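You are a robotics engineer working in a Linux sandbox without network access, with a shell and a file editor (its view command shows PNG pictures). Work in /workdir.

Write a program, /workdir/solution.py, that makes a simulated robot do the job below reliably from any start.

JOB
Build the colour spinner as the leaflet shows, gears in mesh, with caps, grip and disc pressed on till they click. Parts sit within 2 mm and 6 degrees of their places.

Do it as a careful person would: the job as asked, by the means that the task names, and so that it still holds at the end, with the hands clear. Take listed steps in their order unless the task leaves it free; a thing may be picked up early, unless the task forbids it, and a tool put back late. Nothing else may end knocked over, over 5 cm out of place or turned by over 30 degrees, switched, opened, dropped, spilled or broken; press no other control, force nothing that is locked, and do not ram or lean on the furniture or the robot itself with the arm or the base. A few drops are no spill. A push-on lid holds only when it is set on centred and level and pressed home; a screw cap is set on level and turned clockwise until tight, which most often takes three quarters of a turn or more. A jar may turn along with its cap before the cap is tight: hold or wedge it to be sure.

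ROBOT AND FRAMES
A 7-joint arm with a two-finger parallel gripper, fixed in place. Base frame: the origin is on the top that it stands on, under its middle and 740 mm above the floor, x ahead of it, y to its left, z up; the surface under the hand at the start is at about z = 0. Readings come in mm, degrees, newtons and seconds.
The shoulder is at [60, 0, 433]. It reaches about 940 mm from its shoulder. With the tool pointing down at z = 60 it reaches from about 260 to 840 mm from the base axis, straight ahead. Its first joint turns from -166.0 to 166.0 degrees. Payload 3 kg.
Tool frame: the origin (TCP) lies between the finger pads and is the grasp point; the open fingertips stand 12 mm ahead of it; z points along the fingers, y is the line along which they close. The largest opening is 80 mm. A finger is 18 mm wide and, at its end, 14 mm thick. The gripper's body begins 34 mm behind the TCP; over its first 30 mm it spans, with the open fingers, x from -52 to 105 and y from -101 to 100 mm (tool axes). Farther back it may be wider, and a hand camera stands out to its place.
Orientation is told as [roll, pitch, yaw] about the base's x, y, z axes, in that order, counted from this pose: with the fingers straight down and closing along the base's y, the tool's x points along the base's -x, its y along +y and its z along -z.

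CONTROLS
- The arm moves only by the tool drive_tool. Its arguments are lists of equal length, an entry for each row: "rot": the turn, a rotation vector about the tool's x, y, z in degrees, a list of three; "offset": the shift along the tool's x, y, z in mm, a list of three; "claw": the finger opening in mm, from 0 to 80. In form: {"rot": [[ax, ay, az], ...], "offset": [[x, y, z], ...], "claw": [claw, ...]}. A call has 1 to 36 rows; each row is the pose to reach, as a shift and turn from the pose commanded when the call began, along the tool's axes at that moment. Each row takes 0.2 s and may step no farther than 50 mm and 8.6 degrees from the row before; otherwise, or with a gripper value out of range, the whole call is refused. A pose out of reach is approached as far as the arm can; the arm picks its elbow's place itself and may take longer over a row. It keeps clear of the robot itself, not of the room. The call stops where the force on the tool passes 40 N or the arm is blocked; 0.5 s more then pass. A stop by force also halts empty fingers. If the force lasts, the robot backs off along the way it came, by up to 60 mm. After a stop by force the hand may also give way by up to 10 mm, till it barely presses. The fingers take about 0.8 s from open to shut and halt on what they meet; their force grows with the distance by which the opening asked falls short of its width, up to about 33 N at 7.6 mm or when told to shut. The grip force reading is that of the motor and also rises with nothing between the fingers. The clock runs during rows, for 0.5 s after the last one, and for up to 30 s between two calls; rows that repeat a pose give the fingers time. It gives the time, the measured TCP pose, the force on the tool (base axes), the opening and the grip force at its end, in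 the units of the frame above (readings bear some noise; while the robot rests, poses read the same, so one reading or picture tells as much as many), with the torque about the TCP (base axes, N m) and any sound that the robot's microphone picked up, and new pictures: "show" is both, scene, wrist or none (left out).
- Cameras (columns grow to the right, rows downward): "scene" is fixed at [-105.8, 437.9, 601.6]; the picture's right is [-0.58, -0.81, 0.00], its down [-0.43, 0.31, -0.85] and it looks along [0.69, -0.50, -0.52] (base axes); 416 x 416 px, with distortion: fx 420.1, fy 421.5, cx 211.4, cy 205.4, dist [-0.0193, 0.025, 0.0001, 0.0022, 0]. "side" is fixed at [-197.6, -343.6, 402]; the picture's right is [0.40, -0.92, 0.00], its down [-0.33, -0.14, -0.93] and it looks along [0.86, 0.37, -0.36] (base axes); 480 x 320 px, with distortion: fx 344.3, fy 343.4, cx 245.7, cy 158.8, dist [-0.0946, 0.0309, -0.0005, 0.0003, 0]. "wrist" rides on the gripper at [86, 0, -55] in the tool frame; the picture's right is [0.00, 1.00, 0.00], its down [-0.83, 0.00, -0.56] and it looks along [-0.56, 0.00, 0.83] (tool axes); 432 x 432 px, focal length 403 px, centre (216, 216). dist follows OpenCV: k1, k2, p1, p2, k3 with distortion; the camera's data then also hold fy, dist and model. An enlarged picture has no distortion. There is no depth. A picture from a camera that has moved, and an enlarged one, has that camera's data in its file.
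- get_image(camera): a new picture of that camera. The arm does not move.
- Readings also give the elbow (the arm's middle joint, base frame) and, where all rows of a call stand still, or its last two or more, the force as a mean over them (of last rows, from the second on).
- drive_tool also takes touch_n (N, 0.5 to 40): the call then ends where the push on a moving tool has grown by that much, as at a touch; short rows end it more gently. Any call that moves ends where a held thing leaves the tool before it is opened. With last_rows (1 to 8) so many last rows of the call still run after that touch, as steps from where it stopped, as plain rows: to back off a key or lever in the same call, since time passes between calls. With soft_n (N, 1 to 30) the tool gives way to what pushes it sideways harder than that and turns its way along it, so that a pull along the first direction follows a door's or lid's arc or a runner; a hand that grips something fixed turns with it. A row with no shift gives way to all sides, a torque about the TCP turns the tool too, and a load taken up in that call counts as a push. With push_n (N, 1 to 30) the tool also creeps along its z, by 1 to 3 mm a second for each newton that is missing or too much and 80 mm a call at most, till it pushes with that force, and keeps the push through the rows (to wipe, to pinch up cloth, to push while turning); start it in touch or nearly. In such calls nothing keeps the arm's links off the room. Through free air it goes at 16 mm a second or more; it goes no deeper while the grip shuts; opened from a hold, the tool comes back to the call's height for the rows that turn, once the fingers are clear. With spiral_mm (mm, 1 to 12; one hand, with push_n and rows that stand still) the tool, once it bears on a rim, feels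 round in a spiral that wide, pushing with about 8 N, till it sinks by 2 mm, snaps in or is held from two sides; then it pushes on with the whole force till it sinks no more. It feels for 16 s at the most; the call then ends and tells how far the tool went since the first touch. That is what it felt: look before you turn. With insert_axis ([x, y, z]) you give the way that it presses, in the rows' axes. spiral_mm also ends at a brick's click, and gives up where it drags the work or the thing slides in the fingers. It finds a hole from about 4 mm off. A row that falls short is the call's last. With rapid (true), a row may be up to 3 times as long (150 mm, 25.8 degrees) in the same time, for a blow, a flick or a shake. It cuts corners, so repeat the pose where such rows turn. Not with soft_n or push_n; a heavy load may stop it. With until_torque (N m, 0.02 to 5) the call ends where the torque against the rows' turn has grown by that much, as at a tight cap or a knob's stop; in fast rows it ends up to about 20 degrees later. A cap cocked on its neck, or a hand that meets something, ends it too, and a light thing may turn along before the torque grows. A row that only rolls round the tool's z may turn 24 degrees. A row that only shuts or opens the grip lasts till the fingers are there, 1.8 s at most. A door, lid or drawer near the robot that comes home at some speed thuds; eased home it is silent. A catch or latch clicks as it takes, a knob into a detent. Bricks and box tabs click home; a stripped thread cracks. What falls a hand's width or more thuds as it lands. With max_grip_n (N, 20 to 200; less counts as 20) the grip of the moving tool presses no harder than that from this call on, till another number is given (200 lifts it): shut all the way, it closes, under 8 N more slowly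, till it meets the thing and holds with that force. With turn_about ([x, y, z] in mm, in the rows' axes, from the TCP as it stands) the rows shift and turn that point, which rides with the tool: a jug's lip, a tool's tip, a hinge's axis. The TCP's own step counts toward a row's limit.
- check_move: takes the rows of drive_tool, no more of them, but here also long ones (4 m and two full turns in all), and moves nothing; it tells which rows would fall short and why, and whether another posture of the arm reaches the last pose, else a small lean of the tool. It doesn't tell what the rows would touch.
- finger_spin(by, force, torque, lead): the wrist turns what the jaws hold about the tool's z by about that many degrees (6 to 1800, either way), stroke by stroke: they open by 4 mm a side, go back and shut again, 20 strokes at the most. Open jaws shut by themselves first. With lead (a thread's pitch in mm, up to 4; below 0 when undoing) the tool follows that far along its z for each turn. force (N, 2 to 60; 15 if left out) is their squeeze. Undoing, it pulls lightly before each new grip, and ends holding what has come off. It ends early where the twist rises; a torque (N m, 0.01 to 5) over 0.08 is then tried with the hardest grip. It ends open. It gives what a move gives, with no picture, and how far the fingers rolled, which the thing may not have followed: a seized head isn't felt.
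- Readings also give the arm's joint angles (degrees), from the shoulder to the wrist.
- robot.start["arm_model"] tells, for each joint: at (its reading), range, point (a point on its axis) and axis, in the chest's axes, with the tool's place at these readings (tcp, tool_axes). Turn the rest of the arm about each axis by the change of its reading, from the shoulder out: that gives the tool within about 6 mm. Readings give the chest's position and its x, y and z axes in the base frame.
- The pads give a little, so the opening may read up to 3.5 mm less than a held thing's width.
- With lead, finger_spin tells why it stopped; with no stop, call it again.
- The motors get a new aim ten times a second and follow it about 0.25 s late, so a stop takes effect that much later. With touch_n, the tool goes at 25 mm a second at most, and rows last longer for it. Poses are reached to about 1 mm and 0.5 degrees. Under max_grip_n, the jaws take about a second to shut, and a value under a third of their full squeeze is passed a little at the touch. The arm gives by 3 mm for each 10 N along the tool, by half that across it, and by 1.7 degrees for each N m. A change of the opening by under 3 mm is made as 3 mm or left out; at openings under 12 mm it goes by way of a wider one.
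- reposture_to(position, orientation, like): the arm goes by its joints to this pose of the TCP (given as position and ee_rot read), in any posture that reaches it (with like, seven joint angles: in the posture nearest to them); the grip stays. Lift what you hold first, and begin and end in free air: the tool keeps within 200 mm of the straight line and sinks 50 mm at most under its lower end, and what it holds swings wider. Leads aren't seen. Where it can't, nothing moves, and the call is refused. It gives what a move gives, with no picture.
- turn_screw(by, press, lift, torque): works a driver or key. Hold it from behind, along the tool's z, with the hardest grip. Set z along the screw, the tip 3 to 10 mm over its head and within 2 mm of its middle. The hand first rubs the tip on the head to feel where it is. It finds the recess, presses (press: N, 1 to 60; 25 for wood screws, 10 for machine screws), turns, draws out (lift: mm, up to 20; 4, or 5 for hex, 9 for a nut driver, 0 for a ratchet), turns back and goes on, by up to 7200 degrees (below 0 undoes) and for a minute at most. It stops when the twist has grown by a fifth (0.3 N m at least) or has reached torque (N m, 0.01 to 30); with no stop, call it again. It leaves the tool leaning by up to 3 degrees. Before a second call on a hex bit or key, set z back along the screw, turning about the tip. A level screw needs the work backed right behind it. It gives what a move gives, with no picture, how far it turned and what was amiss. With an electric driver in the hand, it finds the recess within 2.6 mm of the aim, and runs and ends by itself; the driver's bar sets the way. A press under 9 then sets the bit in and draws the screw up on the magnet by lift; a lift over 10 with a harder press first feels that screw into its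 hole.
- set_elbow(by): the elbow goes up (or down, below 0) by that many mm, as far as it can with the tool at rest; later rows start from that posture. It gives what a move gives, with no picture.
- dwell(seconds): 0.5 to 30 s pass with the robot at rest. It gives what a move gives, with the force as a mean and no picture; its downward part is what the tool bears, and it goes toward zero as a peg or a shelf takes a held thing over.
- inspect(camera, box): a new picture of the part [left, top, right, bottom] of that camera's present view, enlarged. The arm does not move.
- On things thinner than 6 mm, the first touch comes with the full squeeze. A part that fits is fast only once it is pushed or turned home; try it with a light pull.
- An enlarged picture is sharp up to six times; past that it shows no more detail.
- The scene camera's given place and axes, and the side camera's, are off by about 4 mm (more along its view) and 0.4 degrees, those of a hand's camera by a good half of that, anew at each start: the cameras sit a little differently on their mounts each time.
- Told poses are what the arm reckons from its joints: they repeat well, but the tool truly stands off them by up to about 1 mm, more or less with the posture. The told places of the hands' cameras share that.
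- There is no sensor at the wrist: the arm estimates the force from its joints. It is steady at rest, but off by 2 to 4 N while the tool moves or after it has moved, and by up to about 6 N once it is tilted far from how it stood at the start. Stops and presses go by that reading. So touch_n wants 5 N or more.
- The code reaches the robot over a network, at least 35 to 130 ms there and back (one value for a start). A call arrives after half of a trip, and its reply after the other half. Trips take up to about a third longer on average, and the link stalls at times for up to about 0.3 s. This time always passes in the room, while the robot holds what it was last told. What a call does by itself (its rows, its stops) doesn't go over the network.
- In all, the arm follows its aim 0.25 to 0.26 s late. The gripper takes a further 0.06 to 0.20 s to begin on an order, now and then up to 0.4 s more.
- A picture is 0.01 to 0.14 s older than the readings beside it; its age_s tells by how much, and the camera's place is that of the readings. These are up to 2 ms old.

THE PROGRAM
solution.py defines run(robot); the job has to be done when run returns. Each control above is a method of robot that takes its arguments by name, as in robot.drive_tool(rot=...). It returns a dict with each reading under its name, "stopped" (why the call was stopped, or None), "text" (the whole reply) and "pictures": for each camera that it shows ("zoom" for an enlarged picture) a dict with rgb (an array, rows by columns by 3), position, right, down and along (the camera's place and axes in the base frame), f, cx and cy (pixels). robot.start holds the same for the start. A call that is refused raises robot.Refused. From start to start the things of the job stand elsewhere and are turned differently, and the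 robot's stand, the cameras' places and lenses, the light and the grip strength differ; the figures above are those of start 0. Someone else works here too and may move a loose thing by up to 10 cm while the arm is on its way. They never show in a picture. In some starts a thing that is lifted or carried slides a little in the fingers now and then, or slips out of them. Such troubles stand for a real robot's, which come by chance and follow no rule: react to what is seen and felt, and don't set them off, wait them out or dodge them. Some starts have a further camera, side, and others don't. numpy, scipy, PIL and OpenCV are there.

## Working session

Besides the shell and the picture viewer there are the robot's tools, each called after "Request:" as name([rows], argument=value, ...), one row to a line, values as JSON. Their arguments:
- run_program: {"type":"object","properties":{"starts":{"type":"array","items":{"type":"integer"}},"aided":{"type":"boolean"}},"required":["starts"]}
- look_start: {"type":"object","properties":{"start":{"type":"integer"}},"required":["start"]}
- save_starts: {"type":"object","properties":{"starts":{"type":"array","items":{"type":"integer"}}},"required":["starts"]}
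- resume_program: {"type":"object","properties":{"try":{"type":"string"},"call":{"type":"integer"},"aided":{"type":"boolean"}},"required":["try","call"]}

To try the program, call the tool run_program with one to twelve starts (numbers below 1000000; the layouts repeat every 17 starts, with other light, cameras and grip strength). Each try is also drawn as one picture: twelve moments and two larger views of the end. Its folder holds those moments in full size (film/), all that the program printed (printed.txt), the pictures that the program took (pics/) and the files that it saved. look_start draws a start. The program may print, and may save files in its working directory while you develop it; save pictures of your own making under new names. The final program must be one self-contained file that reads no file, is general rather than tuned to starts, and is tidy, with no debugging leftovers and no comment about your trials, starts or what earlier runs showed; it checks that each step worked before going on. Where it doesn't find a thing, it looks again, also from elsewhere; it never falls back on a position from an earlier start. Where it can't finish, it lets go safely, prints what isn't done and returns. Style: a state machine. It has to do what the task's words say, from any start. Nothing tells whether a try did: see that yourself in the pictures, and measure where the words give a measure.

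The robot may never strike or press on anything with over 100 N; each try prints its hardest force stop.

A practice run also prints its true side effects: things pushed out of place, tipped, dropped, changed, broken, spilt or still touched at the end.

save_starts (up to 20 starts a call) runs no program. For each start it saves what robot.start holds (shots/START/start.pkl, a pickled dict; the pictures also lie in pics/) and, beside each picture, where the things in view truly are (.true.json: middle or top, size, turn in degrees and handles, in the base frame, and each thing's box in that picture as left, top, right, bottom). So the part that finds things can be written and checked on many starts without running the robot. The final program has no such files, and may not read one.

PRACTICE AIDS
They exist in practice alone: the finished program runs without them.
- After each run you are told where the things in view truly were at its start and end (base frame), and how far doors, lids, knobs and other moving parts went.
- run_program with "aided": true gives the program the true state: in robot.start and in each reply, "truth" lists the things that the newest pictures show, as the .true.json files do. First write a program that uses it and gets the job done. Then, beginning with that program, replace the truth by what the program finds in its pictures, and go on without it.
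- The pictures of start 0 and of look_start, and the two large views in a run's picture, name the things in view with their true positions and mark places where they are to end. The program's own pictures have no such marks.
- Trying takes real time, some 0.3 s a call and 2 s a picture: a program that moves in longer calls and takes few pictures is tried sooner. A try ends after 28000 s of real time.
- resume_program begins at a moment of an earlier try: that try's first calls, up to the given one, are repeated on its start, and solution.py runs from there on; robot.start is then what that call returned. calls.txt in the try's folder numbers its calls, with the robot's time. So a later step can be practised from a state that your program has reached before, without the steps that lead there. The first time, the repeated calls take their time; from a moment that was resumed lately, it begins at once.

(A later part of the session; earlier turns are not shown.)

```bash
cd /workdir; cat src/d_view.py src/e_fit.py src/f_spot.py
```

```text
# ---------------------------------------------------------------- pictures

def blurred(image, sigma):
    return cv2.GaussianBlur(image, (0, 0), sigma)


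def sample(image, pixels, outside=None):
    pixels = pixels.astype(np.float32)
    border = dict(borderMode=cv2.BORDER_REPLICATE) if outside is None else dict(borderValue=(outside,) * 3)
    return cv2.remap(image, pixels[..., 0], pixels[..., 1], cv2.INTER_LINEAR, **border)


def grid(frame, low, high, spacing, z):
    """Points on a level of a frame, as the rows (y) and columns (x) of a picture."""
    xs, ys = np.meshgrid(*[np.arange(a, b + spacing / 2, spacing) for a, b in zip(low, high)])
    return apply(frame, np.stack([xs, ys, np.full_like(xs, z)], -1))


class Camera:
    """What is learnt about the wrist camera: its true seat on its mount, and the colour that it gives the board."""

    def __init__(self):
        self.seat = np.eye(4)
        self.grey = np.full(3, 100, np.float32)


class View:
    """A picture of the wrist camera."""

    def __init__(self, picture, camera):
        left, _, right = np.linalg.svd(np.stack([picture[key] for key in ('right', 'down', 'along')], 1))
        self.told = pose(picture['position'], left @ right)
        self.camera, self.raw = camera, picture['rgb'].astype(np.float32)
        self.f, self.centre = picture['f'], np.array([picture['cx'], picture['cy']]) - 0.5
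        self.size = np.array(self.raw.shape[1::-1])

    @property
    def frame(self):
        return self.told @ self.camera.seat

    @property
    def eye(self):
        return self.frame[:3, 3]

    @property
    def rgb(self):
        return self.raw * (self.camera.grey[1] / self.camera.grey)

    def project(self, points):
        local = apply(inverse(self.frame), points)
        return self.centre + self.f * local[..., :2] / np.maximum(local[..., 2:], 1)

    def ray(self, pixels):
        return np.insert((np.asarray(pixels, float) - self.centre) / self.f, 2, 1, -1) @ self.frame[:3, :3].T

    def ground(self, pixels, z):
        ray = self.ray(pixels)
        return self.eye + ray * (z - self.eye[2]) / np.minimum(ray[..., 2:], -0.05)

    def scale(self, point):
        """Pixels per mm at a point."""
        return self.f / apply(inverse(self.frame), point)[2]

    def shows(self, pixels, margin=0):
        return ((pixels >= margin) & (pixels <= self.size - 1 - margin)).all(-1)

    def hidden(self, points, solids):
        """Which points lie behind one of the solids."""
        points = np.asarray(points, float)
        result = np.zeros(len(points), bool)
        ways = self.eye - points
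        lengths = np.linalg.norm(ways, axis=1, keepdims=True)
        ways /= lengths
        for solid in solids:
            along = ((solid.middle - points) * ways).sum(1)
            near = ~result & (np.linalg.norm(points + along[:, None] * ways - solid.middle, axis=1) < solid.reach)
            first, last = (np.clip(along[near] + side * solid.reach, 1.0, lengths[near, 0]) for side in (-1, 1))
            steps = np.linspace(first, last, 31).T[..., None] * ways[near, None]
            result[near] = solid.distance(points[near, None] + steps).min(1, initial=1) < 0
        return result


def likeness(rgb, colour, grey=100.0):
    """How much each pixel looks like a part of that colour: above 0 where it does. Grey is the board's brightness."""
    logs = np.log((rgb + 8) / np.float32(grey + 8))
    red, blue = logs[..., 0] - logs[..., 1], logs[..., 2] - logs[..., 1]
    tint = 2 * np.maximum(np.hypot(red, blue) - 0.12, 0)
    if colour == 'white':
        return logs[..., 2] - tint
    if colour == 'black':
        return -logs.max(-1) - tint - 0.3
    if colour == 'rainbow':
        return logs.max(-1)
    hue, least = colour
    cos, sin = np.cos(np.radians(hue)), np.sin(np.radians(hue))
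    along, across = red * cos + blue * sin, np.abs(blue * cos - red * sin)
    return np.clip(along - least - 3 * np.maximum(across - 0.15 * along, 0), -0.5, 0.5)


# ---------------------------------------------------------------- the plate

def find_plate(view):
    """The plate's frame by its dark top and white marks, and how well they match (up to 1)."""
    spacing = 2.0
    points = grid(np.eye(4), (-96, -48), (96, 48), spacing / 4, 0)[..., :2]
    template = np.where((np.abs(points) < PLATE[1][:2]).all(-1), 0.0, 0.3)
    for middle, half, area in MARKS:
        template[(np.abs(points - middle) < half).all(-1)] = 1.2 * area / (4 * half[0] * half[1])
    template = cv2.resize(template.astype(np.float32), (97, 49), interpolation=cv2.INTER_AREA)
    bright = blurred(np.log(view.rgb.min(-1) + 8), 0.8)
    centre = view.ground(view.size / 2, PLATE_TOP) * (1, 1, 0)
    best = (0.0, None)
    for yaw in np.arange(0, 360, 3):
        points = grid(pose(centre, turn(Z * yaw)), (-340, -340), (340, 340), spacing, PLATE_TOP)
        pixels = view.project(points)
        scores = cv2.matchTemplate(sample(bright, pixels), template, cv2.TM_CCOEFF_NORMED)
        rows, columns = scores.shape
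        inside = view.shows(pixels)
        scores *= inside[24:24 + rows, 4:4 + columns] & inside[24:24 + rows, 92:92 + columns]
        _, score, _, (column, row) = cv2.minMaxLoc(scores)
        if score > best[0]:
            best = (score, pose(points[row + 24, column + 48] * (1, 1, 0), turn(Z * yaw)))
    return best


def see_marks(view, plate, slack, blockers=()):
    """The marks that the picture shows whole near where they should be: their places on the plate, and their pixels."""
    bright = np.log(view.rgb.min(-1) + 8)
    found = []
    for middle, half, area in MARKS:
        middle, reach = np.array(middle), np.array(half) + slack + 1
        points = grid(plate, middle - reach, middle + reach, 0.2, PLATE_TOP)
        pixels = view.project(points)
        patch = np.exp(sample(bright, pixels))
        low, high = np.percentile(patch, (20, 99.5))
        count, labels, stats, _ = cv2.connectedComponentsWithStats((patch > (low + high) / 2).astype(np.uint8))
        if count < 2 or high < 1.4 * low:
            continue
        misfits = np.abs(np.log(stats[1:, 4] * 0.04 / area))
        blob = labels == 1 + misfits.argmin()
        cut = blob[[0, -1]].any() or blob[:, [0, -1]].any()
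        whole = not cut and view.shows(pixels[blob], 2).all() and not view.hidden(points[blob][::20], blockers).any()
        if whole and misfits.min() < (0.08 if area > 100 else 0.3):
            found.append((np.r_[middle, PLATE_TOP], view.project(points[blob].mean(0))))
    return found


def adjust(sightings, plate, camera=None):
    """The plate's frame that best explains the marks seen, and the misfit. Given the camera, its seat is found too."""
    def residuals(values):
        frame = plate @ pose(values[:3], turn(Z * values[3]))
        if camera:
            camera.seat = pose(values[4:7], turn(values[7:]))
        errors = [(view.project(apply(frame, place)) - pixel) / view.scale(frame[:3, 3])
                  for view, marks in sightings for place, pixel in marks]
        priors = [frame[2, 3] / 1.0, *(values[4:7] / 2.5), *(values[7:] / 0.3)] if camera else [values[2] / 0.02]
        return np.r_[np.ravel(errors) / 0.3, priors]

    solution = least_squares(residuals, np.zeros(10 if camera else 4), loss='soft_l1')
    misfit = 0.3 * float(np.percentile(np.abs(residuals(solution.x)[:-7 if camera else -1]), 80))
    return plate @ pose(solution.x[:3], turn(Z * solution.x[3])), misfit


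def board_grey(view, plate):
    """The colour of the board as the picture has it, or as it was learnt if the picture shows too little of it."""
    pixels = view.project(grid(plate, BOARD[0][:2] + 8, BOARD[1][:2] - 8, 4, BOARD_TOP))
    colours = sample(view.raw, pixels)[view.shows(pixels)]
    return np.median(colours, axis=0) if len(colours) > pixels[..., 0].size / 5 else view.camera.grey


# ---------------------------------------------------------------- fitting a part's outline to a picture

INNER, OUTER, HOLE = range(3)
CHANCE = 0.25
GOOD_FIT, SURE_FIT, WEAK_SIDE = 0.45, 0.58, 0.17


@dataclass
class Outline:
    """Points of a part's visible edges, their outward normals in the picture, and the sorts of these edges."""
    points: np.ndarray
    normals: np.ndarray
    sorts: np.ndarray


@dataclass
class Fit:
    """A fitted pose, with the mean evidence on its outline (quality) and on the weakest side of its silhouette.

    Merit also grows with the outline's length.
    """
    frame: np.ndarray
    quality: float = 0.0
    merit: float = 0.0
    weakest: float = 0.0


def best_of(fits):
    return max(fits, key=lambda fit: fit.merit)


def spun(frame, angle):
    return frame @ pose(axes=turn(Z * angle))


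def outline(shape, frame, view, density, blockers=()):
    """The edges that a part at this pose shows, with so many points to a length of its size."""
    eye = apply(inverse(frame), view.eye)
    pieces = [piece for piece in shape.pieces if piece.facing * unit(eye - piece.corners[0])[2] >= 0.15 * piece.hole]
    pieces.sort(key=lambda piece: (-abs(eye[2] - piece.level), -gap(piece.corners.mean(0), eye)))
    middle = apply(frame, shape.middle)
    centre, zoom = view.project(middle), 150 / (shape.size * view.scale(middle))
    corners = np.vstack([piece.corners for piece in pieces])
    pixels = (view.project(apply(frame, corners)) - centre) * zoom + 200
    canvas = np.zeros((400, 400), np.uint8)
    segments, first = [], 0
    for number, piece in enumerate(pieces, 1):
        last = first + len(piece.corners)
        hull = first + cv2.convexHull(pixels[first:last].astype(np.float32), returnPoints=False)[:, 0]
        cv2.fillConvexPoly(canvas, np.round(pixels[hull] * 16).astype(np.int32), number, shift=4)
        segments += [(start, end, number, piece.hole) for start, end in zip(hull, np.roll(hull, -1))]
        first = last
    segments = np.array(segments)
    lengths = np.linalg.norm(pixels[segments[:, 1]] - pixels[segments[:, 0]], axis=1) + 1e-9
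    marks = np.arange(0.5, lengths.sum() - 0.5, 150 / density)
    chosen = np.searchsorted(np.cumsum(lengths), marks)
    starts, ends, owners, holes = segments[chosen].T
    share = ((marks - np.cumsum(lengths)[chosen]) / lengths[chosen] + 1)[:, None]
    points, spots = [values[starts] * (1 - share) + values[ends] * share for values in (corners, pixels)]
    normals = (pixels[ends] - pixels[starts])[:, ::-1] * (1, -1) / lengths[chosen, None]

    def drawn(offset):
        columns, rows = np.clip(np.round(spots + offset * normals), 0, 399).astype(int).T
        return canvas[rows, columns]

    keep = (drawn(-1.5) <= owners) & (drawn(2.5) < owners) & view.shows((spots - 200) / zoom + centre, 4)
    keep[keep] = ~view.hidden(apply(frame, points[keep]), blockers)
    sorts = np.where(holes, HOLE, np.where(drawn(2.5), INNER, OUTER))
    return Outline(points[keep], normals[keep], sorts[keep])


def slopes(view, kind, sigma):
    """The steps across and down the picture: of its three channels, as shares, and of its likeness to the part."""
    sigma, rgb = max(sigma, 0.8), view.rgb
    layers = np.dstack([blurred(rgb, sigma), 2 * blurred(likeness(blurred(rgb, sigma), kind.colour), 2 * sigma)])
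    levels = np.dstack([blurred(rgb, 6 * sigma) + 12, np.ones_like(rgb[..., 0])])
    return [cv2.Sobel(layers, -1, *order, scale=2.5 * np.hypot(sigma, 1.3) / 8) / levels for order in ((1, 0), (0, 1))]


def evidence(across, down, normals, sorts):
    """Evidence for edges, and the steps across them.

    A silhouette has the part's colour on its inside, and a hole is darker than its rim.
    """
    cos, sin = normals[..., :1], normals[..., 1:]
    normal, along = across * cos + down * sin, down * cos - across * sin
    step = np.linalg.norm(normal[..., :3], axis=-1)
    edge = np.maximum(step - 0.8 * np.linalg.norm(along[..., :3], axis=-1), 0)
    edge /= edge + 0.12
    signed = normal / (np.abs(normal) + np.abs(along) + 0.12)
    return np.choose(sorts, [0.8 * edge, edge * (0.55 - 0.55 * signed[..., 3]), signed[..., :3].mean(-1)]), step


class Fitter:
    """Fits one kind of part, expected within slack mm of a spot, to a picture."""

    def __init__(self, view, kind, spot, slack, blockers=()):
        self.view, self.shape, self.blockers = view, kind.shape, blockers
        self.scale = view.scale(spot)
        self.slopes = slopes(view, kind, 0.12 * self.scale)
        cell = max(0.3, kind.shape.size / 45)
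        self.stride, self.span = cell * self.scale, int(slack / cell) + 1
        ticks = [np.arange(-self.span, size / self.stride + self.span + 1) * self.stride for size in view.size]
        cells = np.stack(np.meshgrid(*ticks), -1)
        across, down = [sample(layer, cells, 0) for layer in slopes(view, kind, self.stride)]
        maps = np.array([[evidence(across, down, normal[:2], sort)[0] for normal in ring(1, 0, 16)]
                         for sort in (INNER, OUTER, HOLE)], np.float32)
        self.windows = np.lib.stride_tricks.sliding_window_view(maps, (2 * self.span + 1,) * 2, (2, 3))

    def slide(self, guess):
        """Slides the outline of a guessed pose over the picture, at the same height, to where it fits best."""
        line = outline(self.shape, guess, self.view, 9, self.blockers)
        if len(line.points) < 12:
            return Fit(guess)
        columns, rows = np.round(self.view.project(apply(guess, line.points)) / self.stride).astype(int).T
        ways = np.round(np.arctan2(line.normals[:, 1], line.normals[:, 0]) * 8 / np.pi).astype(int) % 16
        _, quality, _, cell = cv2.minMaxLoc(self.windows[line.sorts, ways, rows, columns].mean(0))
        middle = apply(guess, self.shape.middle)
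        moved = self.view.ground(self.view.project(middle) + (np.array(cell) - self.span) * self.stride, middle[2])
        return Fit(shifted(guess, moved - middle), quality, (quality - CHANCE) * len(line.points))

    def profile(self, frame, line, offsets):
        pixels = self.view.project(apply(frame, line.points))[:, None] + offsets[:, None] * line.normals[:, None]
        across, down = [sample(layer, pixels, 0) for layer in self.slopes]
        return evidence(across, down, line.normals[:, None], line.sorts[:, None])

    def score(self, frame):
        line = outline(self.shape, frame, self.view, 25, self.blockers)
        if len(line.points) < 30:
            return Fit(frame)
        strength = self.profile(frame, line, np.array([-0.08, 0, 0.08]) * self.scale)[0].max(1)
        facing = np.maximum(ring(1, 0, 16)[:, :2] @ line.normals.T, 0) * (line.sorts == OUTER)
        sides = facing @ strength / np.maximum(facing.sum(1), 0.5 * facing.sum(1).max() + 1)
        return Fit(frame, strength.mean(), (strength.mean() - CHANCE) * len(line.points), sides.min())

    def grain(self, frame):
        """How well the shading on the wall of a lying part runs along its axis, from -1 to 1."""
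        axis, middle = frame[:3, 2], apply(frame, self.shape.middle)
        side = unit(np.cross(axis, self.view.eye - middle))
        wall = ring(self.shape.radius, 0, 36)[4:15, :2] @ np.array([side, np.cross(side, axis)])
        stations = np.outer(np.linspace(-0.3, 0.3, 7) * self.shape.height, axis)
        pixels = self.view.project(middle + wall[:, None] + stations)
        cos, sin = unit(self.view.project(middle + axis) - self.view.project(middle))
        across, down = [sample(layer, pixels, 0)[..., :3] for layer in self.slopes]
        lengthwise, crosswise = np.abs(across * cos + down * sin).mean(), np.abs(down * cos - across * sin).mean()
        return float((crosswise - lengthwise) / (crosswise + lengthwise + 0.02))

    def refine(self, first, freedom, axes):
        """Settles a pose on the nearest edges. Freedom holds the likely shifts and turns along the axes."""
        middle = apply(first, self.shape.middle)
        spread = np.r_[freedom, 10.0 if self.shape.pitch else 1e-3]

        def posed(values):
            values = values * spread
            rotation = turn(axes @ values[3:6]) @ first[:3, :3] @ turn(Z * values[6])
            return pose(middle + axes @ values[:3] - rotation @ self.shape.middle, rotation)

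        values = np.zeros(7)
        for reach in (1.2, 0.8, 0.5, 0.35, 0.25):
            line = outline(self.shape, posed(values), self.view, 25, self.blockers)
            if len(line.points) < 30:
                return Fit(first)
            offsets = np.linspace(-reach, reach, 25)
            strength, step = self.profile(posed(values), line, offsets * self.scale)
            strength *= (step >= np.roll(step, 1, 1)) & (step > np.roll(step, -1, 1)) & (np.abs(offsets) < reach)
            peak = (strength * (1 - 0.4 * (offsets / reach) ** 2)).argmax(1)
            weights = np.maximum(strength[np.arange(len(peak)), peak], 0) * 2800 / len(peak)
            pixels = [self.view.project(apply(posed(values + 1e-3 * step), line.points)) for step in np.eye(8, 7)]
            rates = ((pixels[:7] - pixels[7]) * line.normals).sum(-1) / (1e-3 * self.scale)
            change = np.zeros(7)
            for width in (reach, reach / 2, reach / 3):
                trusted = rates * weights / (1 + ((offsets[peak] - change @ rates) / width) ** 2)
                change = np.linalg.solve(trusted @ rates.T + np.eye(7), trusted @ offsets[peak] - values)
            values += change
        return self.score(posed(values))

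    def fit(self, guesses, freedom, axes=np.eye(3), slide=True, any_spin=True):
        """The best fit near any of the guessed poses, with the turn of its teeth."""
        pitch, period = self.shape.pitch, self.shape.period
        if pitch:
            guesses = [spun(guess, pitch * share) for guess in guesses for share in (0, 1 / 3, -1 / 3)]
        starts = sorted(((self.slide(guess), guess) for guess in guesses), key=lambda start: -start[0].merit)[:3]
        best = best_of(self.refine(fit.frame if slide else guess, freedom, axes) for fit, guess in starts)
        if any_spin and pitch and period > pitch and best.merit > 0:
            best = best_of(self.score(spun(best.frame, angle)) for angle in np.arange(0, period, pitch))
            best = self.refine(best.frame, freedom, axes)
        return best


def centred(shape, middle, axes):
    return pose(middle - axes @ shape.middle, axes)


def fit_loose(view, kind, spot, bench, slack, blockers=(), known=None):
    """Fits a part that rests on some top, upright or otherwise, near the ray through a spot. It may be a known one."""
    shape, fitter, freedom = kind.shape, Fitter(view, kind, spot, slack, blockers), (5, 5, 0.15, 0.3, 0.3, 10)
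    last_axis = known.frame[:3, 2] if known else Z

    def lying_merit(fit):
        return fit.merit * (1 + 0.2 * fitter.grain(fit.frame) + 0.04 * fit.frame[:3, 2] @ last_axis)

    attitudes = [([np.eye(3)], shape.height / 2, 1.0), ([turn(X * 180)], shape.height / 2, 0.75),
                 ([turn(Z * yaw) @ turn(Y * shape.lies[0]) for yaw in range(0, 360, 15)], shape.lies[1], 1.0)]
    tops, fits = bench.tops(known), [Fit(centred(shape, spot, np.eye(3)))]
    for (turns, height, odds), top in product(attitudes, tops):
        middle = view.ground(view.project(spot), top.top + height)
        if bears(top, middle, slack + 5, tops):
            fit = fitter.fit([centred(shape, middle, axes) for axes in turns], freedom)
            if len(turns) > 1 and len(shape.tiers) == 1:
                middle, axes = apply(fit.frame, shape.middle), fit.frame[:3, :3]
                others = [fitter.refine(centred(shape, middle, turn(Z * yaw) @ axes), freedom, np.eye(3))
                          for yaw in (90, 180, 270)]
                fit = max([fit] + others, key=lying_merit)
            rests = bears(top, apply(fit.frame, shape.middle), 4, tops)
            fits.append(replace(fit, merit=fit.merit * odds * (1.0 if rests else 0.7)))
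    if shape.pitch or best_of(fits).quality < SURE_FIT:
        for first in sorted(fits, key=lambda fit: -fit.merit)[:2]:
            middle, axes = apply(first.frame, shape.middle), first.frame[:3, :3]
            leans = [turn(way * lean) @ axes for way in ring(1, 0, 8) for lean in (12, 24, 36)] + [axes]
            fit = fitter.fit([centred(shape, middle, lean) for lean in leans], (5, 5, 4, 6, 6, 10))
            fits.append(replace(fit, merit=fit.merit * (0.85 if fit.frame[2, 2] > -0.7 else 0.65)))
    return best_of(fits)


# ---------------------------------------------------------------- spotting things from above

def spot_parts(view, bench, kinds, blockers):
    """Places where a patch stands out like one of the kinds of parts, as (contrast, kind, place)."""
    spacing, border = 1.5, 40
    points = grid(bench.board, (-500, -260), (500, 300), spacing, BOARD_TOP)
    pixels = view.project(points)
    rgb, grey = sample(view.rgb, pixels), board_grey(view, bench.board)[1]
    on_plate = np.any([(np.abs(apply(inverse(bench.plate), view.ground(pixels, z))[..., :2]) < PLATE[1][:2] + 4).all(-1)
                       for z in (BOARD_TOP, PLATE_TOP)], axis=0)
    inner = (slice(border, -border),) * 2
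    spots = []
    for kind in kinds:
        shape = kind.shape
        core = 0.7 * shape.radius if shape.lies is None else min(0.6 * shape.radius, 6)
        if kind.colour == 'rainbow':
            hues = np.log(rgb + 8) - np.log(rgb + 8).mean(-1, keepdims=True)
            contrast = (patch_mean(np.linalg.norm(hues, axis=-1), core / spacing)
                        - np.linalg.norm(patch_mean(hues, core / spacing), axis=-1) - 0.1)
        else:
            shade = np.float32(PLATE_DARKNESS) * (on_plate & (kind is BLACK_GRIP))
            middle = patch_mean(likeness(rgb, kind.colour, grey) - shade, core / spacing)
            offsets = np.round(ring((shape.size + core + 3) / spacing, 0, 12)[:, :2]).astype(int)
            round_about = np.sort([np.roll(middle, offset, (0, 1)) for offset in offsets], 0)
            contrast = np.minimum(middle - round_about[-4], middle + 0.25)
        contrast = blurred(contrast * view.shows(pixels, 3), 1.5)
        peaks = contrast == cv2.dilate(contrast, np.ones((int(2 * shape.size / spacing),) * 2))
        for row, column in np.argwhere((peaks & (contrast > 0.2))[inner]) + border:
            place = view.ground(pixels[row, column], bench.support(points[row, column]) + 0.6 * shape.height)
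            if not view.hidden([place, view.ground(pixels[row, column], place[2] / 2)], blockers).any():
                spots.append((float(contrast[row, column]), kind, place))
    return spots


def patch_mean(image, radius):
    patch = cv2.getStructuringElement(cv2.MORPH_ELLIPSE, (2 * round(radius) + 1,) * 2).astype(np.float32)
    return cv2.filter2D(image, -1, patch / patch.sum())


def find_leaflet(view, plate):
    """The frame of the leaflet's lower edge, with y away from the plate, and how much of that edge was seen."""
    spacing, half = 2.0, int(LEAFLET_WIDTH / 4)
    paper = np.clip(4 * likeness(view.rgb, 'white', board_grey(view, plate)[1]), -1, 1)
    template = np.zeros((10, 2 * half + 21), np.float32)
    template[:5, 10:-10], template[6:9, 10:-10], template[6:9, :9], template[6:9, -9:] = -1 / 5, 1 / 3, -1 / 3, -1 / 3
    best = (0.0, None)
    for yaw in np.arange(-30, 30.1, 1.0):
        frame = plate @ pose((0, 180, 0), turn(Z * yaw))
        points = grid(frame, (-500, -120), (500, 120), spacing, 0)
        scores = cv2.matchTemplate(sample(paper, view.project(points), 0), template, cv2.TM_CCORR)
        _, score, _, (column, row) = cv2.minMaxLoc(scores / (4 * half))
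        if score > best[0]:
            best = (score, pose(points[row + 5, column + half + 10], frame[:3, :3]))
    return best
```

```bash
cd /workdir; cat src/g_plan.py
```

```text
# ---------------------------------------------------------------- the workplace, and plans for the hand in it

HOVER = 55.0
SIGHTING_HEIGHT = 48.0
SIGHT_ROOM = 14.0
NUDGE = 36.0
MOST_LEAN = 60.0
MOST_FITTING_LEAN = 26.0
# What a plan costs more if the part has to be stood up first, or even laid down and then stood up.
STANDING_COST, LAYING_COST = 60.0, 200.0


@dataclass(eq=False)
class Thing:
    """A part, where it was last seen, and the step that it has been fitted for."""
    kind: Kind
    frame: np.ndarray
    quality: float = 1.0
    step: Step = None
    perched: bool = False
    clicked: bool = False

    @property
    def middle(self):
        return apply(self.frame, self.kind.shape.middle)

    def solids(self):
        return self.kind.shape.solids(self.frame)


class Bench:
    """What is known of the workplace. Room that is not yet known to be free counts as taken."""

    def __init__(self):
        self.plate = self.board = self.leaflet = None
        self.things = []

    def move_plate(self, frame):
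        """The plate lies loose on the board, and takes along what sits on its axles."""
        change, self.plate = frame @ inverse(self.plate), frame
        for thing in self.things:
            if thing.step or thing.perched:
                thing.frame = change @ thing.frame

    def support(self, point, margin=0.0):
        """The height of the plate, the board or the table under a point."""
        for frame, (low, high) in ((self.plate, PLATE), (self.board, BOARD)):
            place = apply(inverse(frame), point)[:2]
            if ((place > low[:2] - margin) & (place < high[:2] + margin)).all():
                return self.board[2, 3] + high[2]
        return self.board[2, 3]

    def tall_solids(self):
        if self.plate is None:
            return STAND + [Solid.box(np.eye(4), (-1500, -1500, -50), (1500, 1500, 290))]
        foot, half = self.leaflet, LEAFLET_WIDTH / 2 + 8
        if foot is None:
            foot, half = self.board @ pose((0, 130, 0)), 450
        leaning = foot @ pose(axes=turn(-X * LEAFLET_LEAN))
        return STAND + [Solid.box(leaning, (-half, -5, -20), (half, 100, LEAFLET_LENGTH + 8))]

    def obstacles(self, without=None):
        """All that stands on the table and the board."""
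        if self.plate is None:
            return self.tall_solids()
        return (self.tall_solids() + [Solid.box(self.plate, *PLATE)] + self.axles()
                + [Solid.rod(self.board, 3.5, BOARD_TOP, BOARD_TOP + 7, x, y) for x, y in PEGS] + self.parts(without))

    def solids(self, without=None):
        ground = [] if self.plate is None else [Solid.box(self.board, *box) for box in (TABLE, BOARD)]
        return ground + self.obstacles(without)

    def axles(self):
        return [Solid.rod(self.plate, 3, PLATE_TOP, top, x) for x, top in AXLES.values()]

    def parts(self, without=None):
        return [solid for thing in self.things if thing is not without for solid in thing.solids()]

    def loose(self, kind):
        return [thing for thing in self.things if thing.kind is kind and not thing.step]

    def missing(self, least_quality=0.0):
        return [kind for kind in KINDS
                if sum(thing.kind is kind and thing.quality > least_quality for thing in self.things) < kind.count]

    def note(self, new):
        """Notes a part. Of too many of a kind, the one that fitted its picture worst was a mistake."""
        self.things.append(new)
        if sum(thing.kind is new.kind for thing in self.things) > new.kind.count:
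            self.things.remove(min(self.loose(new.kind), key=lambda thing: thing.quality))

    def mate(self, step):
        return next(thing for thing in self.things if thing.kind is step.mate and thing.step)

    def seat(self, step):
        """The pose of the step's part when it is home, and the height of the tip of the axle or pin that takes it."""
        x, top = AXLES[step.axle]
        seat = self.plate @ pose((x, 0, step.height))
        if not (step.mate and step.clicks):
            return seat, self.plate[2, 3] + top
        mate = self.mate(step)
        pin = mate.kind.shape.tiers[-1]
        tip = apply(mate.frame, (pin.x, 0, pin.top))
        return pose((*tip[:2], seat[2, 3]), seat[:3, :3]), tip[2]

    def spins(self, step, spin):
        """The turns on its seat, from the plate's x, that suit a part: a gear's gaps must take its mate's teeth."""
        if not step.meshes:
            return spin + np.arange(0.0, 360, 6)
        (count, _, phase), (mate_count, _, mate_phase) = WHEEL.teeth, SMALL_TEETH
        mate_tooth = wrap(heading((inverse(self.plate) @ self.mate(step).frame)[:, 0]) + mate_phase, 360 / mate_count)
        return 180 - mate_tooth * mate_count / count - phase + (np.arange(count) + 0.5) * 360 / count


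@dataclass
class Plan:
    """A pose of the tool, the pose that it comes from, and the opening that clears the part.

    A final plan fits the part. One with a stroke pushes it.
    """
    cost: float
    tool: np.ndarray
    hover: np.ndarray = None
    opening: float = OPEN
    final: bool = False
    stroke: np.ndarray = None


def cheapest(options, check, enough=12):
    """Of options (cost, value), the plan that is cheapest with the cost that its check adds; None if none passes."""
    plans = []
    for cost, value in sorted(options, key=lambda option: option[0]):
        if any(cost >= plan.cost for plan in plans) or len(plans) >= enough:
            break
        plan = check(value)
        if plan:
            plans.append(replace(plan, cost=plan.cost + cost))
    return min(plans, key=lambda plan: plan.cost, default=None)


def lean_of(axes):
    return float(np.degrees(np.arccos(np.clip(-axes[2, 2], -1, 1))))


def lowest(frame, balls):
    return float((balls[:, :3] @ frame[2, :3] - balls[:, 3]).min() + frame[2, 3])


def by_its_ends(held):
    return abs(held[1, 2]) > 0.7


def grip_width(shape, held=np.eye(4)):
    tier = shape.held_tier()
    if by_its_ends(held):
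        return shape.height
    return 2 * tier.outer * (np.cos(np.pi / tier.teeth[0]) if tier.teeth else 1)


def most_standing_lean(shape):
    """The lean from which a part that is let go is sure to settle on its foot."""
    return 0.6 * np.degrees(np.arctan2(shape.tiers[0].outer, shape.weight_height))


def pinched(shape, held):
    """The pose in the hand that a part takes when the fingers close on it."""
    axis = held[:3, 2]
    point, kept = (shape.middle, Y) if by_its_ends(held) else (shape.grasp_point, X + Z)
    axes = turn(swing(axis, axis * kept)) @ held[:3, :3]
    return pose(apply(held, point) * (1, 0, 1) - axes @ point, axes)


def settled(shape, frame):
    """The pose in which a part comes to rest when it is let go on a level top."""
    level = lowest(frame, shape.balls)
    if frame[2, 2] > 0.5 or not shape.lies:
        return pose((*frame[:2, 3], level), turn(swing(frame[:3, 2], Z)) @ frame[:3, :3])
    lying = turn(Z * heading(frame[:3, 2])) @ turn(Y * shape.lies[0])
    return centred(shape, np.r_[apply(frame, shape.middle)[:2], level + shape.lies[1]], lying)


def resting(shape, held, lean):
    """The tool's pose when the held part, leaning by that much, touches a level top at the origin."""
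    righting = swing(DOWN @ held[:3, 2], Z)
    axes = turn(righting * (1 - lean / max(np.linalg.norm(righting), 1e-6))) @ DOWN
    part = pose(axes=axes) @ held
    return pose(-np.r_[apply(part, shape.middle * (lean > 60))[:2], lowest(part, shape.balls)], axes)


def least_lean(shape, held):
    """How nearly upright the hand can stand the held part on a level top."""
    for lean in np.arange(0.0, 120, 3):
        tool = resting(shape, held, lean)
        if lean_of(tool) < MOST_LEAN and lowest(tool, body_balls()) > 3:
            return lean
    return 180.0


class Planner:
    """Finds poses and paths in which the arm reaches and touches nothing."""

    def __init__(self, arm, bench):
        self.arm, self.bench = arm, bench
        self.failed = []

    def effort(self, frame, start=None):
        """The cost of turning the hand to a pose: high near the wrist's stops and near poses that have failed."""
        unwound = self.arm.kinematics.unwound
        (lean, yaw), (lean_now, yaw_now) = unwound(frame), unwound(self.arm.aim if start is None else start)
        return (0.04 * (abs(yaw - yaw_now) + np.linalg.norm(lean - lean_now))
                + 0.4 * max(0, abs(yaw - self.arm.kinematics.easiest_yaw(frame)) - 135)
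                + 60 * sum(distance_between(frame, bad) < 70 and turn_between(frame, bad) < 25 for bad in self.failed))

    def links_clear(self, joints):
        solids = self.bench.tall_solids()
        return clearance(self.arm.kinematics.arm_balls(joints), [solids[0], solids[-1]]) > 8

    def reaches(self, frame, easily=True):
        """Whether the arm takes a pose with its links clear. One at the edge of its reach is not taken easily."""
        joints = self.arm.kinematics.solve(frame)
        return not easily if joints is None else self.links_clear(joints)

    def room(self, frames, balls, solids, limit=8.0):
        for frame in frames:
            limit = clearance(moved_balls(frame, balls), solids, limit)
            if limit < 0:
                break
        return limit

    def margin(self, frames, opening, solids):
        """The hand's clearance over some poses; its body must keep farther off than its fingers."""
        body = self.room(frames, body_balls(), solids, 10.0) - 2
        return body if body < 0 else min(body, self.room(frames, finger_balls(round(opening)), solids))

    def leg(self, frame, height, balls, solids):
        """A free pose at that height or above to which the hand can rise, straight or away from the robot."""
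        rise = max(0.0, height - frame[2, 3])
        outward = unit((frame[:3, 3] - self.arm.kinematics.shoulder) * (1, 1, 0))
        least = min(2, self.room([frame], balls, solids) - 0.5)
        tops = [shifted(frame, Z * rise + outward * share * max(rise, 20)) for share in (0, 0.5, 1, 1.5)]
        for easily, top in product((True, False), tops):
            if (self.room([top], balls, solids, 14) > 12
                    and self.room(self.arm.line(frame, top, 12), balls, solids) > least and self.reaches(top, easily)):
                return top
        return None

    def joint_crossing(self, first, last, lifted=False):
        """Poses that the joints sweep on their way to the plain posture, which undoes any winding of the wrist."""
        kinematics = self.arm.kinematics
        begin, end = kinematics.solve(first, self.arm.joints), kinematics.solve(last)
        if begin is None or end is None:
            return None
        postures, poses = kinematics.sweep([begin] + [np.r_[begin[0], 0, 0, 135, begin[4:]]] * lifted + [end])
        return poses if all(map(self.links_clear, postures)) else None

    def lifted_crossing(self, first, last):
        return self.joint_crossing(first, last, lifted=True)

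    def arc_crossing(self, first, last):
        poses = self.arm.arc(first, last)
        return poses if all(self.reaches(frame, False) for frame in poses[2::3]) else None

    def routes(self, goal, balls, solids):
        """Free paths to a pose, the best first. Those to a far pose rise, cross above everything and come down."""
        start, line = self.arm.aim, self.arm.line
        near = distance_between(start, goal) < 45 and turn_between(start, goal) < 35
        if near and self.room(line(start, goal, 15), balls, solids) > 2:
            yield line(start, goal)
        unknown = Solid.box(np.eye(4), (-1500, -1500, -50), (1500, 1500, 55))
        for crossing in (self.joint_crossing, self.arc_crossing, self.lifted_crossing):
            for height in (90, 110, 135, 165, 200, 250, 310, 390):
                first, last = (self.leg(frame, height, balls, solids) for frame in (start, goal))
                across = first is not None and last is not None and crossing(first, last)
                if across and self.room(across, balls, solids + [unknown], 14) > 12:
                    up, down = (line(*ends) if distance_between(*ends) > 1 else []
                                for ends in ((start, first), (last, goal)))
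                    yield up + across + down
                    break

    def sight_room(self, frame, target):
        """How far the line of sight from a pose to a target keeps off the stand and the leaflet."""
        line = as_balls(np.linspace(target, (frame @ CAMERA_MOUNT)[:3, 3], 60), 0)
        return SIGHT_ROOM if self.bench.plate is None else clearance(line, self.bench.tall_solids(), SIGHT_ROOM)

    def viewpoint(self, target, distance, yaws, slants, high=0.0):
        """A pose that shows a target that high above the picture's middle. The first yaw and slant are the best."""
        solids = self.bench.solids()

        def check(frame):
            sight = self.sight_room(frame, target)
            if sight > 2 and self.room([frame], hand_balls(OPEN), solids, 25) > 20 and self.reaches(frame):
                return Plan(2 * (SIGHT_ROOM - sight), frame)
            return None

        options = []
        for yaw, slant in product(yaws, slants):
            axes = tool_axes(yaw, CAMERA_SLANT - high - slant)
            camera = pose(axes=axes) @ CAMERA_MOUNT @ pose(axes=turn(X * high))
            frame = pose(target - camera[:3, 3] - distance * camera[:3, 2], axes)
            options.append((abs(slant - slants[0]) + 0.05 * abs(wrap(yaw - yaws[0])) + self.effort(frame), frame))
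        return cheapest(options, check)

    # -- taking a part

    def taking(self, thing, step):
        return (self.grasp(thing, step) or self.end_grasp(thing) or self.grasp(thing, step, finely=True)
                or self.nudge(thing))

    def grasp(self, thing, step, supposed=None, finely=False):
        """A grasp from which the part can be fitted, or else stood up, or else laid down in a better place.

        For a supposed pose of the part, it is a plain grasp from which it can be stood up.
        """
        shape, frame = thing.kind.shape, thing.frame if supposed is None else supposed
        solids, obstacles, own = self.bench.solids(thing), self.bench.obstacles(thing), shape.solids(frame)
        tier, centre = shape.held_tier(), apply(frame, shape.grasp_point)
        most_detour = np.inf if supposed is None else LAYING_COST
        skews = (0, -10, 10, -20, 20) if supposed is None and not finely else [0]
        if tier.teeth:
            spins = (np.arange(tier.teeth[0]) + 0.5) * 360 / tier.teeth[0] - 90
        else:
            spins = np.arange(0.0, 360, 180 if supposed is not None else 2 if finely else 10)
            if not shape.cranked:
                spins += heading(frame[:3, :3].T @ (Z if abs(frame[2, 2]) < 0.9 else -self.arm.aim[:3, 0]))
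        options = []
        for skew, pitch in product(skews, np.arange(-180.0, 180, 2.5 if finely else 5)):
            slant = turn(X * skew) @ turn(Y * pitch) @ DOWN
            turns = frame[:3, :3] @ Rotation.from_euler('z', spins, degrees=True).as_matrix() @ slant
            turns = turns[(-turns[:, 2, 2] > np.cos(np.radians(MOST_LEAN))) & (np.abs(turns[:, 2, 1]) < 0.45)]
            detour = self.detour(shape, inverse(pose(shape.grasp_point, slant))) if len(turns) else np.inf
            for axes in turns if detour < most_detour else []:
                awkward = 2 * abs(skew) + 0.3 * lean_of(axes) + 40 * abs(axes[2, 1])
                options.append((detour + awkward + self.effort(pose(centre, axes)), (axes, skew, detour)))

        def check(option):
            axes, skew, detour = option
            nominal = pose(centre - 6 * axes[:, 2], axes)
            if self.room([nominal], body_balls(), solids) < -8 or not self.reaches(nominal):
                return None
            for spare in (14, 7):
                opening = 2 * tier.outer + spare + min(shape.height, 18) * np.sin(np.radians(abs(skew)))
                for shortfall, tool in self.pad_places(shape, frame, axes, opening, solids):
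                    hover = tool @ pose(-Z * HOVER)
                    way = [tool, tool @ pose(-Z * 12), tool @ pose(-Z * 30), shifted(tool, Z * 8), hover]
                    if min(self.margin(way, opening, solids), self.margin(way[:3], opening, own)) < 0.8:
                        continue
                    if not (self.reaches(tool) and self.reaches(hover, easily=not finely)):
                        return None
                    held = inverse(tool) @ frame
                    if detour < STANDING_COST:
                        fitting = self.fitting(thing, held, step, hover)
                        further = np.clip(fitting.cost - 12, 0, STANDING_COST) if fitting else STANDING_COST
                    else:
                        further = max(0, self.detour(shape, held) - detour)
                    tight = max(0, 6 - self.margin(way[:1], opening, obstacles))
                    cost = shortfall + 3 * tight + (14 - spare) / 2 + further
                    return Plan(cost, tool, hover, opening) if detour + further < most_detour else None
            return None

        return cheapest(options, check, 12 if supposed is None else 1)

    @staticmethod
    def detour(shape, held):
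        """The cost of getting a part that is held like this upright on its axle."""
        slant = lean_of(held)
        if slant <= MOST_FITTING_LEAN:
            return slant
        lean = least_lean(shape, held)
        if lean <= most_standing_lean(shape):
            return STANDING_COST + 40 * lean / most_standing_lean(shape)
        return LAYING_COST + 0.1 * abs(slant - 90) if shape.lies and lean < 115 else np.inf

    @staticmethod
    def pad_places(shape, frame, axes, opening, solids):
        """Poses with these axes, deep and shallow, that put much of the part's axis between the pads; with costs."""
        (low, high), tier, centre = shape.held_at, shape.held_tier(), apply(frame, shape.grasp_point)
        line = apply(frame, np.outer(np.arange(max(low - 2, tier.bottom), high + 0.1, 0.5), Z))
        steps = np.array(list(product(np.arange(-9, 9.1), [0], np.arange(-14, 4.1))))
        origins = centre + steps @ axes.T
        local = (line[None] - origins[:, None]) @ axes
        held = 0.5 * ((np.abs(local[..., 0]) < 8.2) & (np.abs(local[..., 2] - 3) < 8.2)).sum(1)
        corners = [(x, side * y, z) for x, z in ((-9, 4), (-9, 10), (-7, TIP), (0, TIP), (7, TIP), (9, 10), (9, 4))
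                   for y in (grip_width(shape) / 2, opening / 2 + 7, opening / 2 + 14) for side in (-1, 1)]
        corners = origins[:, None] + np.array(corners) @ axes.T
        room = np.min([solid.distance(corners).min(1) for solid in solids if solid.distance(centre) < 70]
                      + [np.full(len(origins), 9.0)], axis=0)
        if axes[:, 2] @ frame[:3, 2] < -0.85:
            room = np.minimum(room, ((corners - frame[:3, 3]) @ frame[:3, 2]).min(1) - low + 1.8)
        off_centre = np.linalg.norm(np.cross(local[:, 0] - 3 * Z, axes.T @ frame[:3, 2]), axis=1)
        costs = (1.5 * np.maximum(min(14, held.max()) - held, 0) + 1.2 * off_centre + 8 * np.maximum(1.7 - room, 0)
                 + 0.2 * np.linalg.norm(steps + 3 * Z, axis=1))
        places = []
        for allowed in (room > 1, room > 3.5, (room > 1) & (steps[:, 2] < -7)):
            allowed = np.flatnonzero(allowed & (held >= 4.5))
            if len(allowed):
                best = allowed[costs[allowed].argmin()]
                places.append((0.5 * costs[best], pose(origins[best], axes)))
        return places

    def end_grasp(self, thing):
        """A grasp by the ends of a lying part, which serves to lay it down elsewhere."""
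        shape, solids = thing.kind.shape, self.bench.solids(thing)
        if len(shape.tiers) > 1 or abs(thing.frame[2, 2]) > 0.3:
            return None
        opening, level = round(shape.height + 10), lowest(thing.frame, shape.balls)

        def check(tool):
            hover = tool @ pose(-Z * HOVER)
            margin = self.margin([tool, tool @ pose(-Z * 20), shifted(tool, Z * 8), hover], opening, solids)
            if margin < 0.8 or not (self.reaches(tool) and self.reaches(hover)):
                return None
            return Plan(3 * (8 - margin), tool, hover, opening)

        options = []
        for side, skew, pitch, shift in product((90, -90), (0, -8, 8, -16, 16), range(-40, 41, 10), (0, -3, 3, -5, 5)):
            tool = pose(thing.middle, tool_axes(heading(thing.frame[:3, 2]) + side + skew, pitch)) @ pose(X * shift)
            tool = tool @ pose(Z * (level + 2.5 - lowest(tool, finger_balls(opening))) / tool[2, 2])
            options.append((abs(shift) + abs(skew) + 0.3 * abs(pitch) + self.effort(tool), tool))
        return cheapest(options, check)

    def stances(self, point, level, solids):
        """Poses, with their costs, in which the shut fingers come down to a level at a point and the hand has room."""
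        leans = [np.zeros(3)] + [way * lean for lean in (15, 30, 42) for way in ring(1, 0, 12)]
        found = []
        for yaw, lean in product(range(0, 360, 15), leans):
            tool = pose(point, turn(lean) @ tool_axes(yaw)) @ pose(-Z * 8)
            tool = shifted(tool, Z * (level + 2.5 - lowest(tool, finger_balls(0))))
            room = self.room([tool, tool @ pose(-Z * HOVER)], body_balls(), solids, 20)
            if room > 0 and abs(tool[2, 1]) < 0.35 and self.reaches(tool):
                found.append((0.2 * lean_of(tool) + 20 * abs(tool[2, 1]) + 0.5 * (20 - room) + self.effort(tool), tool))
        return sorted(found, key=lambda stance: stance[0])[:80]

    def nudge(self, thing):
        """A push with the shut fingers that moves a part, which they can't get round, to where there is more room."""
        bench, shape, fingers = self.bench, thing.kind.shape, finger_balls(0)
        solids, own, level = bench.solids(thing), thing.solids(), lowest(thing.frame, shape.balls)

        def check(option):
            way, tool = option
            behind = (shifted(tool, -way * back) for back in range(8, 80, 2))
            tool = next(frame for frame in behind if self.room([frame, frame @ pose(-Z * 12)], fingers, own) > 2)
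            stroke, hover = way * (NUDGE + 2), tool @ pose(-Z * HOVER)
            frames = [shifted(frame, stroke * share)
                      for frame in (tool, tool @ pose(-Z * 20), hover) for share in (0, 0.5, 1)]
            margin = self.margin(frames, 0, solids) if self.room([tool], fingers, solids) > 1.2 else 0
            if margin < 1.2 or not all(map(self.reaches, (tool, hover, shifted(tool, stroke)))):
                return None
            tight = 10 * max(0, 2.5 - margin) + 10 - self.room(frames, body_balls(), solids, 10)
            return Plan(tight, tool, hover, 0, stroke=stroke)

        options, stances = [], self.stances(thing.middle, level, bench.tall_solids())
        least_room = min(0.5, self.room([shifted(thing.frame, 2 * Z)], shape.balls, solids) - 0.5)
        for way in ring(1, 0, 24):
            end = thing.middle + way * NUDGE
            frames = [shifted(thing.frame, way * NUDGE * share + 2 * Z) for share in (0.3, 0.6, 1)]
            place = apply(inverse(bench.board), end)[:2]
            safe = ((place > SAFE_GROUND[0]) & (place < SAFE_GROUND[1])).all() and bench.support(end, -8) > level - 5
            if not safe or self.room(frames, shape.balls, solids) < least_room:
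                continue
            crowding = (sum(max(0, 35 - solid.distance(end)) for solid in solids if solid.top > level + 5)
                        + sum(max(0, 130 - solid.distance(end + 70 * Z)) for solid in bench.tall_solids()))
            for (cost, tool), aside in product(stances, (0, -6, 6, -12, 12)):
                aslant = abs(wrap(heading(way) - heading(tool[:3, 1]), 90))
                options.append((crowding + cost + 0.2 * aslant + 1.5 * abs(aside),
                                (way, shifted(tool, np.cross(Z, way) * aside))))
        return cheapest(options, check)

    # -- putting a part

    def fitting(self, thing, held, step, start=None):
        """Brings the part, held at that pose in the hand, to its seat. A spacer may slide the last bit by itself."""
        if lean_of(held) > MOST_FITTING_LEAN + 3:
            return None
        shape, solids = thing.kind.shape, self.bench.solids(thing)
        start = self.arm.aim if start is None else start
        seat, tip = self.bench.seat(step)
        width = grip_width(shape)
        spins = self.bench.spins(step, heading((inverse(seat) @ start @ held)[:, 0]))
        options = []
        for spin, short in product(spins, (0, 5, 10, 13) if shape.reversible else [0]):
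            tool = shifted(spun(seat, spin), Z * short) @ inverse(held)
            pin_astray = max(0, abs(wrap(spin)) - 8) * shape.cranked
            options.append((self.effort(tool, start) + 3 * pin_astray + 0.6 * short, (tool, short)))

        def check(option):
            tool, short = option
            hover = shifted(tool, Z * (tip - seat[2, 3] - short)) @ pose((-0.3 * shape.radius, 0, -SIGHTING_HEIGHT))
            way = [tool, tool @ pose(-Z * 15), tool @ pose(-Z * HOVER)]
            margin = self.room(way[:1], finger_balls(round(width)), solids)
            margin = min(margin, self.margin(way, width + 8, solids)) if margin > 0.3 else margin
            if margin < 0.3 or not (self.reaches(tool) and self.reaches(hover)):
                return None
            tight = max(0, 7 - self.room(way[:1], body_balls(), solids))
            return Plan(3 * tight + 10 * max(0, 1.8 - margin), tool, hover, width + 8, True)

        return cheapest(options, check)

    def free_spots(self, thing):
        """Spots of the board with room for the part, well apart from each other, with their costs."""
        board, size = self.bench.board, thing.kind.shape.size
        spots = grid(board, BOARD[0][:2] + (90, 25), BOARD[1][:2] - (90, 25), 10, BOARD_TOP).reshape(-1, 3)
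        room = np.min([solid.distance(spots + 5 * Z) for solid in self.bench.obstacles(thing)], axis=0) - size
        to_thing, to_plate, to_arm = (np.linalg.norm((spots - point)[:, :2], axis=1)
                                      for point in (thing.middle, board[:3, 3], self.arm.kinematics.shoulder))
        costs = np.maximum(45 - room, 0) + 0.03 * (to_thing + to_plate) + 0.2 * np.maximum(340 - to_arm, 0)
        chosen = []
        for index in np.argsort(costs):
            if room[index] > 10 and len(chosen) < 8 and all(gap(spots[index], spot) > 35 for _, spot in chosen):
                chosen.append((costs[index], spots[index]))
        return chosen

    def setting_down(self, thing, held, step):
        """Stands the held part on a free spot of the board, or lays it down there such that it can be stood up."""
        shape, solids, obstacles = thing.kind.shape, self.bench.solids(thing), self.bench.obstacles(thing)
        opening, spots = grip_width(shape, held) + 12, self.free_spots(thing)
        leans = [(40 * lean / most_standing_lean(shape), lean)
                 for lean in np.arange(0, min(most_standing_lean(shape), lean_of(held)) + 0.1, 3)]
        if shape.lies:
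            leans += [(LAYING_COST + abs(extra), shape.lies[0] + extra) for extra in (0, -10, 10, 20)]
        options = []
        for lean_cost, lean in leans:
            rest = resting(shape, held, lean)
            drop = max(0, 1.2 - lowest(rest, finger_balls(round(opening))))
            if drop > 3 or lean_of(rest) > MOST_LEAN or lowest(rest, body_balls()) + drop < 3 - BOARD_TOP:
                continue
            for (spot_cost, spot), yaw in product(spots, heading(-self.arm.aim[:3, 0]) + np.arange(0, 360, 30)):
                tool = pose(spot + Z * drop, turn(Z * yaw)) @ rest
                options.append((lean_cost + spot_cost + 6 * drop + self.effort(tool), (tool, drop, lean)))

        def check(option):
            tool, drop, lean = option
            way, hover = [tool, tool @ pose(-Z * 20), tool @ pose(-Z * HOVER)], shifted(tool, Z * 45)
            if self.margin(way, opening, solids) < 0.5 or not (self.reaches(tool) and self.reaches(hover)):
                return None
            if lean > 60 and not self.grasp(thing, step, settled(shape, shifted(tool, -Z * drop) @ held)):
                return None
            tight = max(0, 10 - self.room(way, hand_balls(round(opening)), obstacles, 10))
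            return Plan(2 * tight, tool, hover, opening)

        return cheapest(options, check)
```

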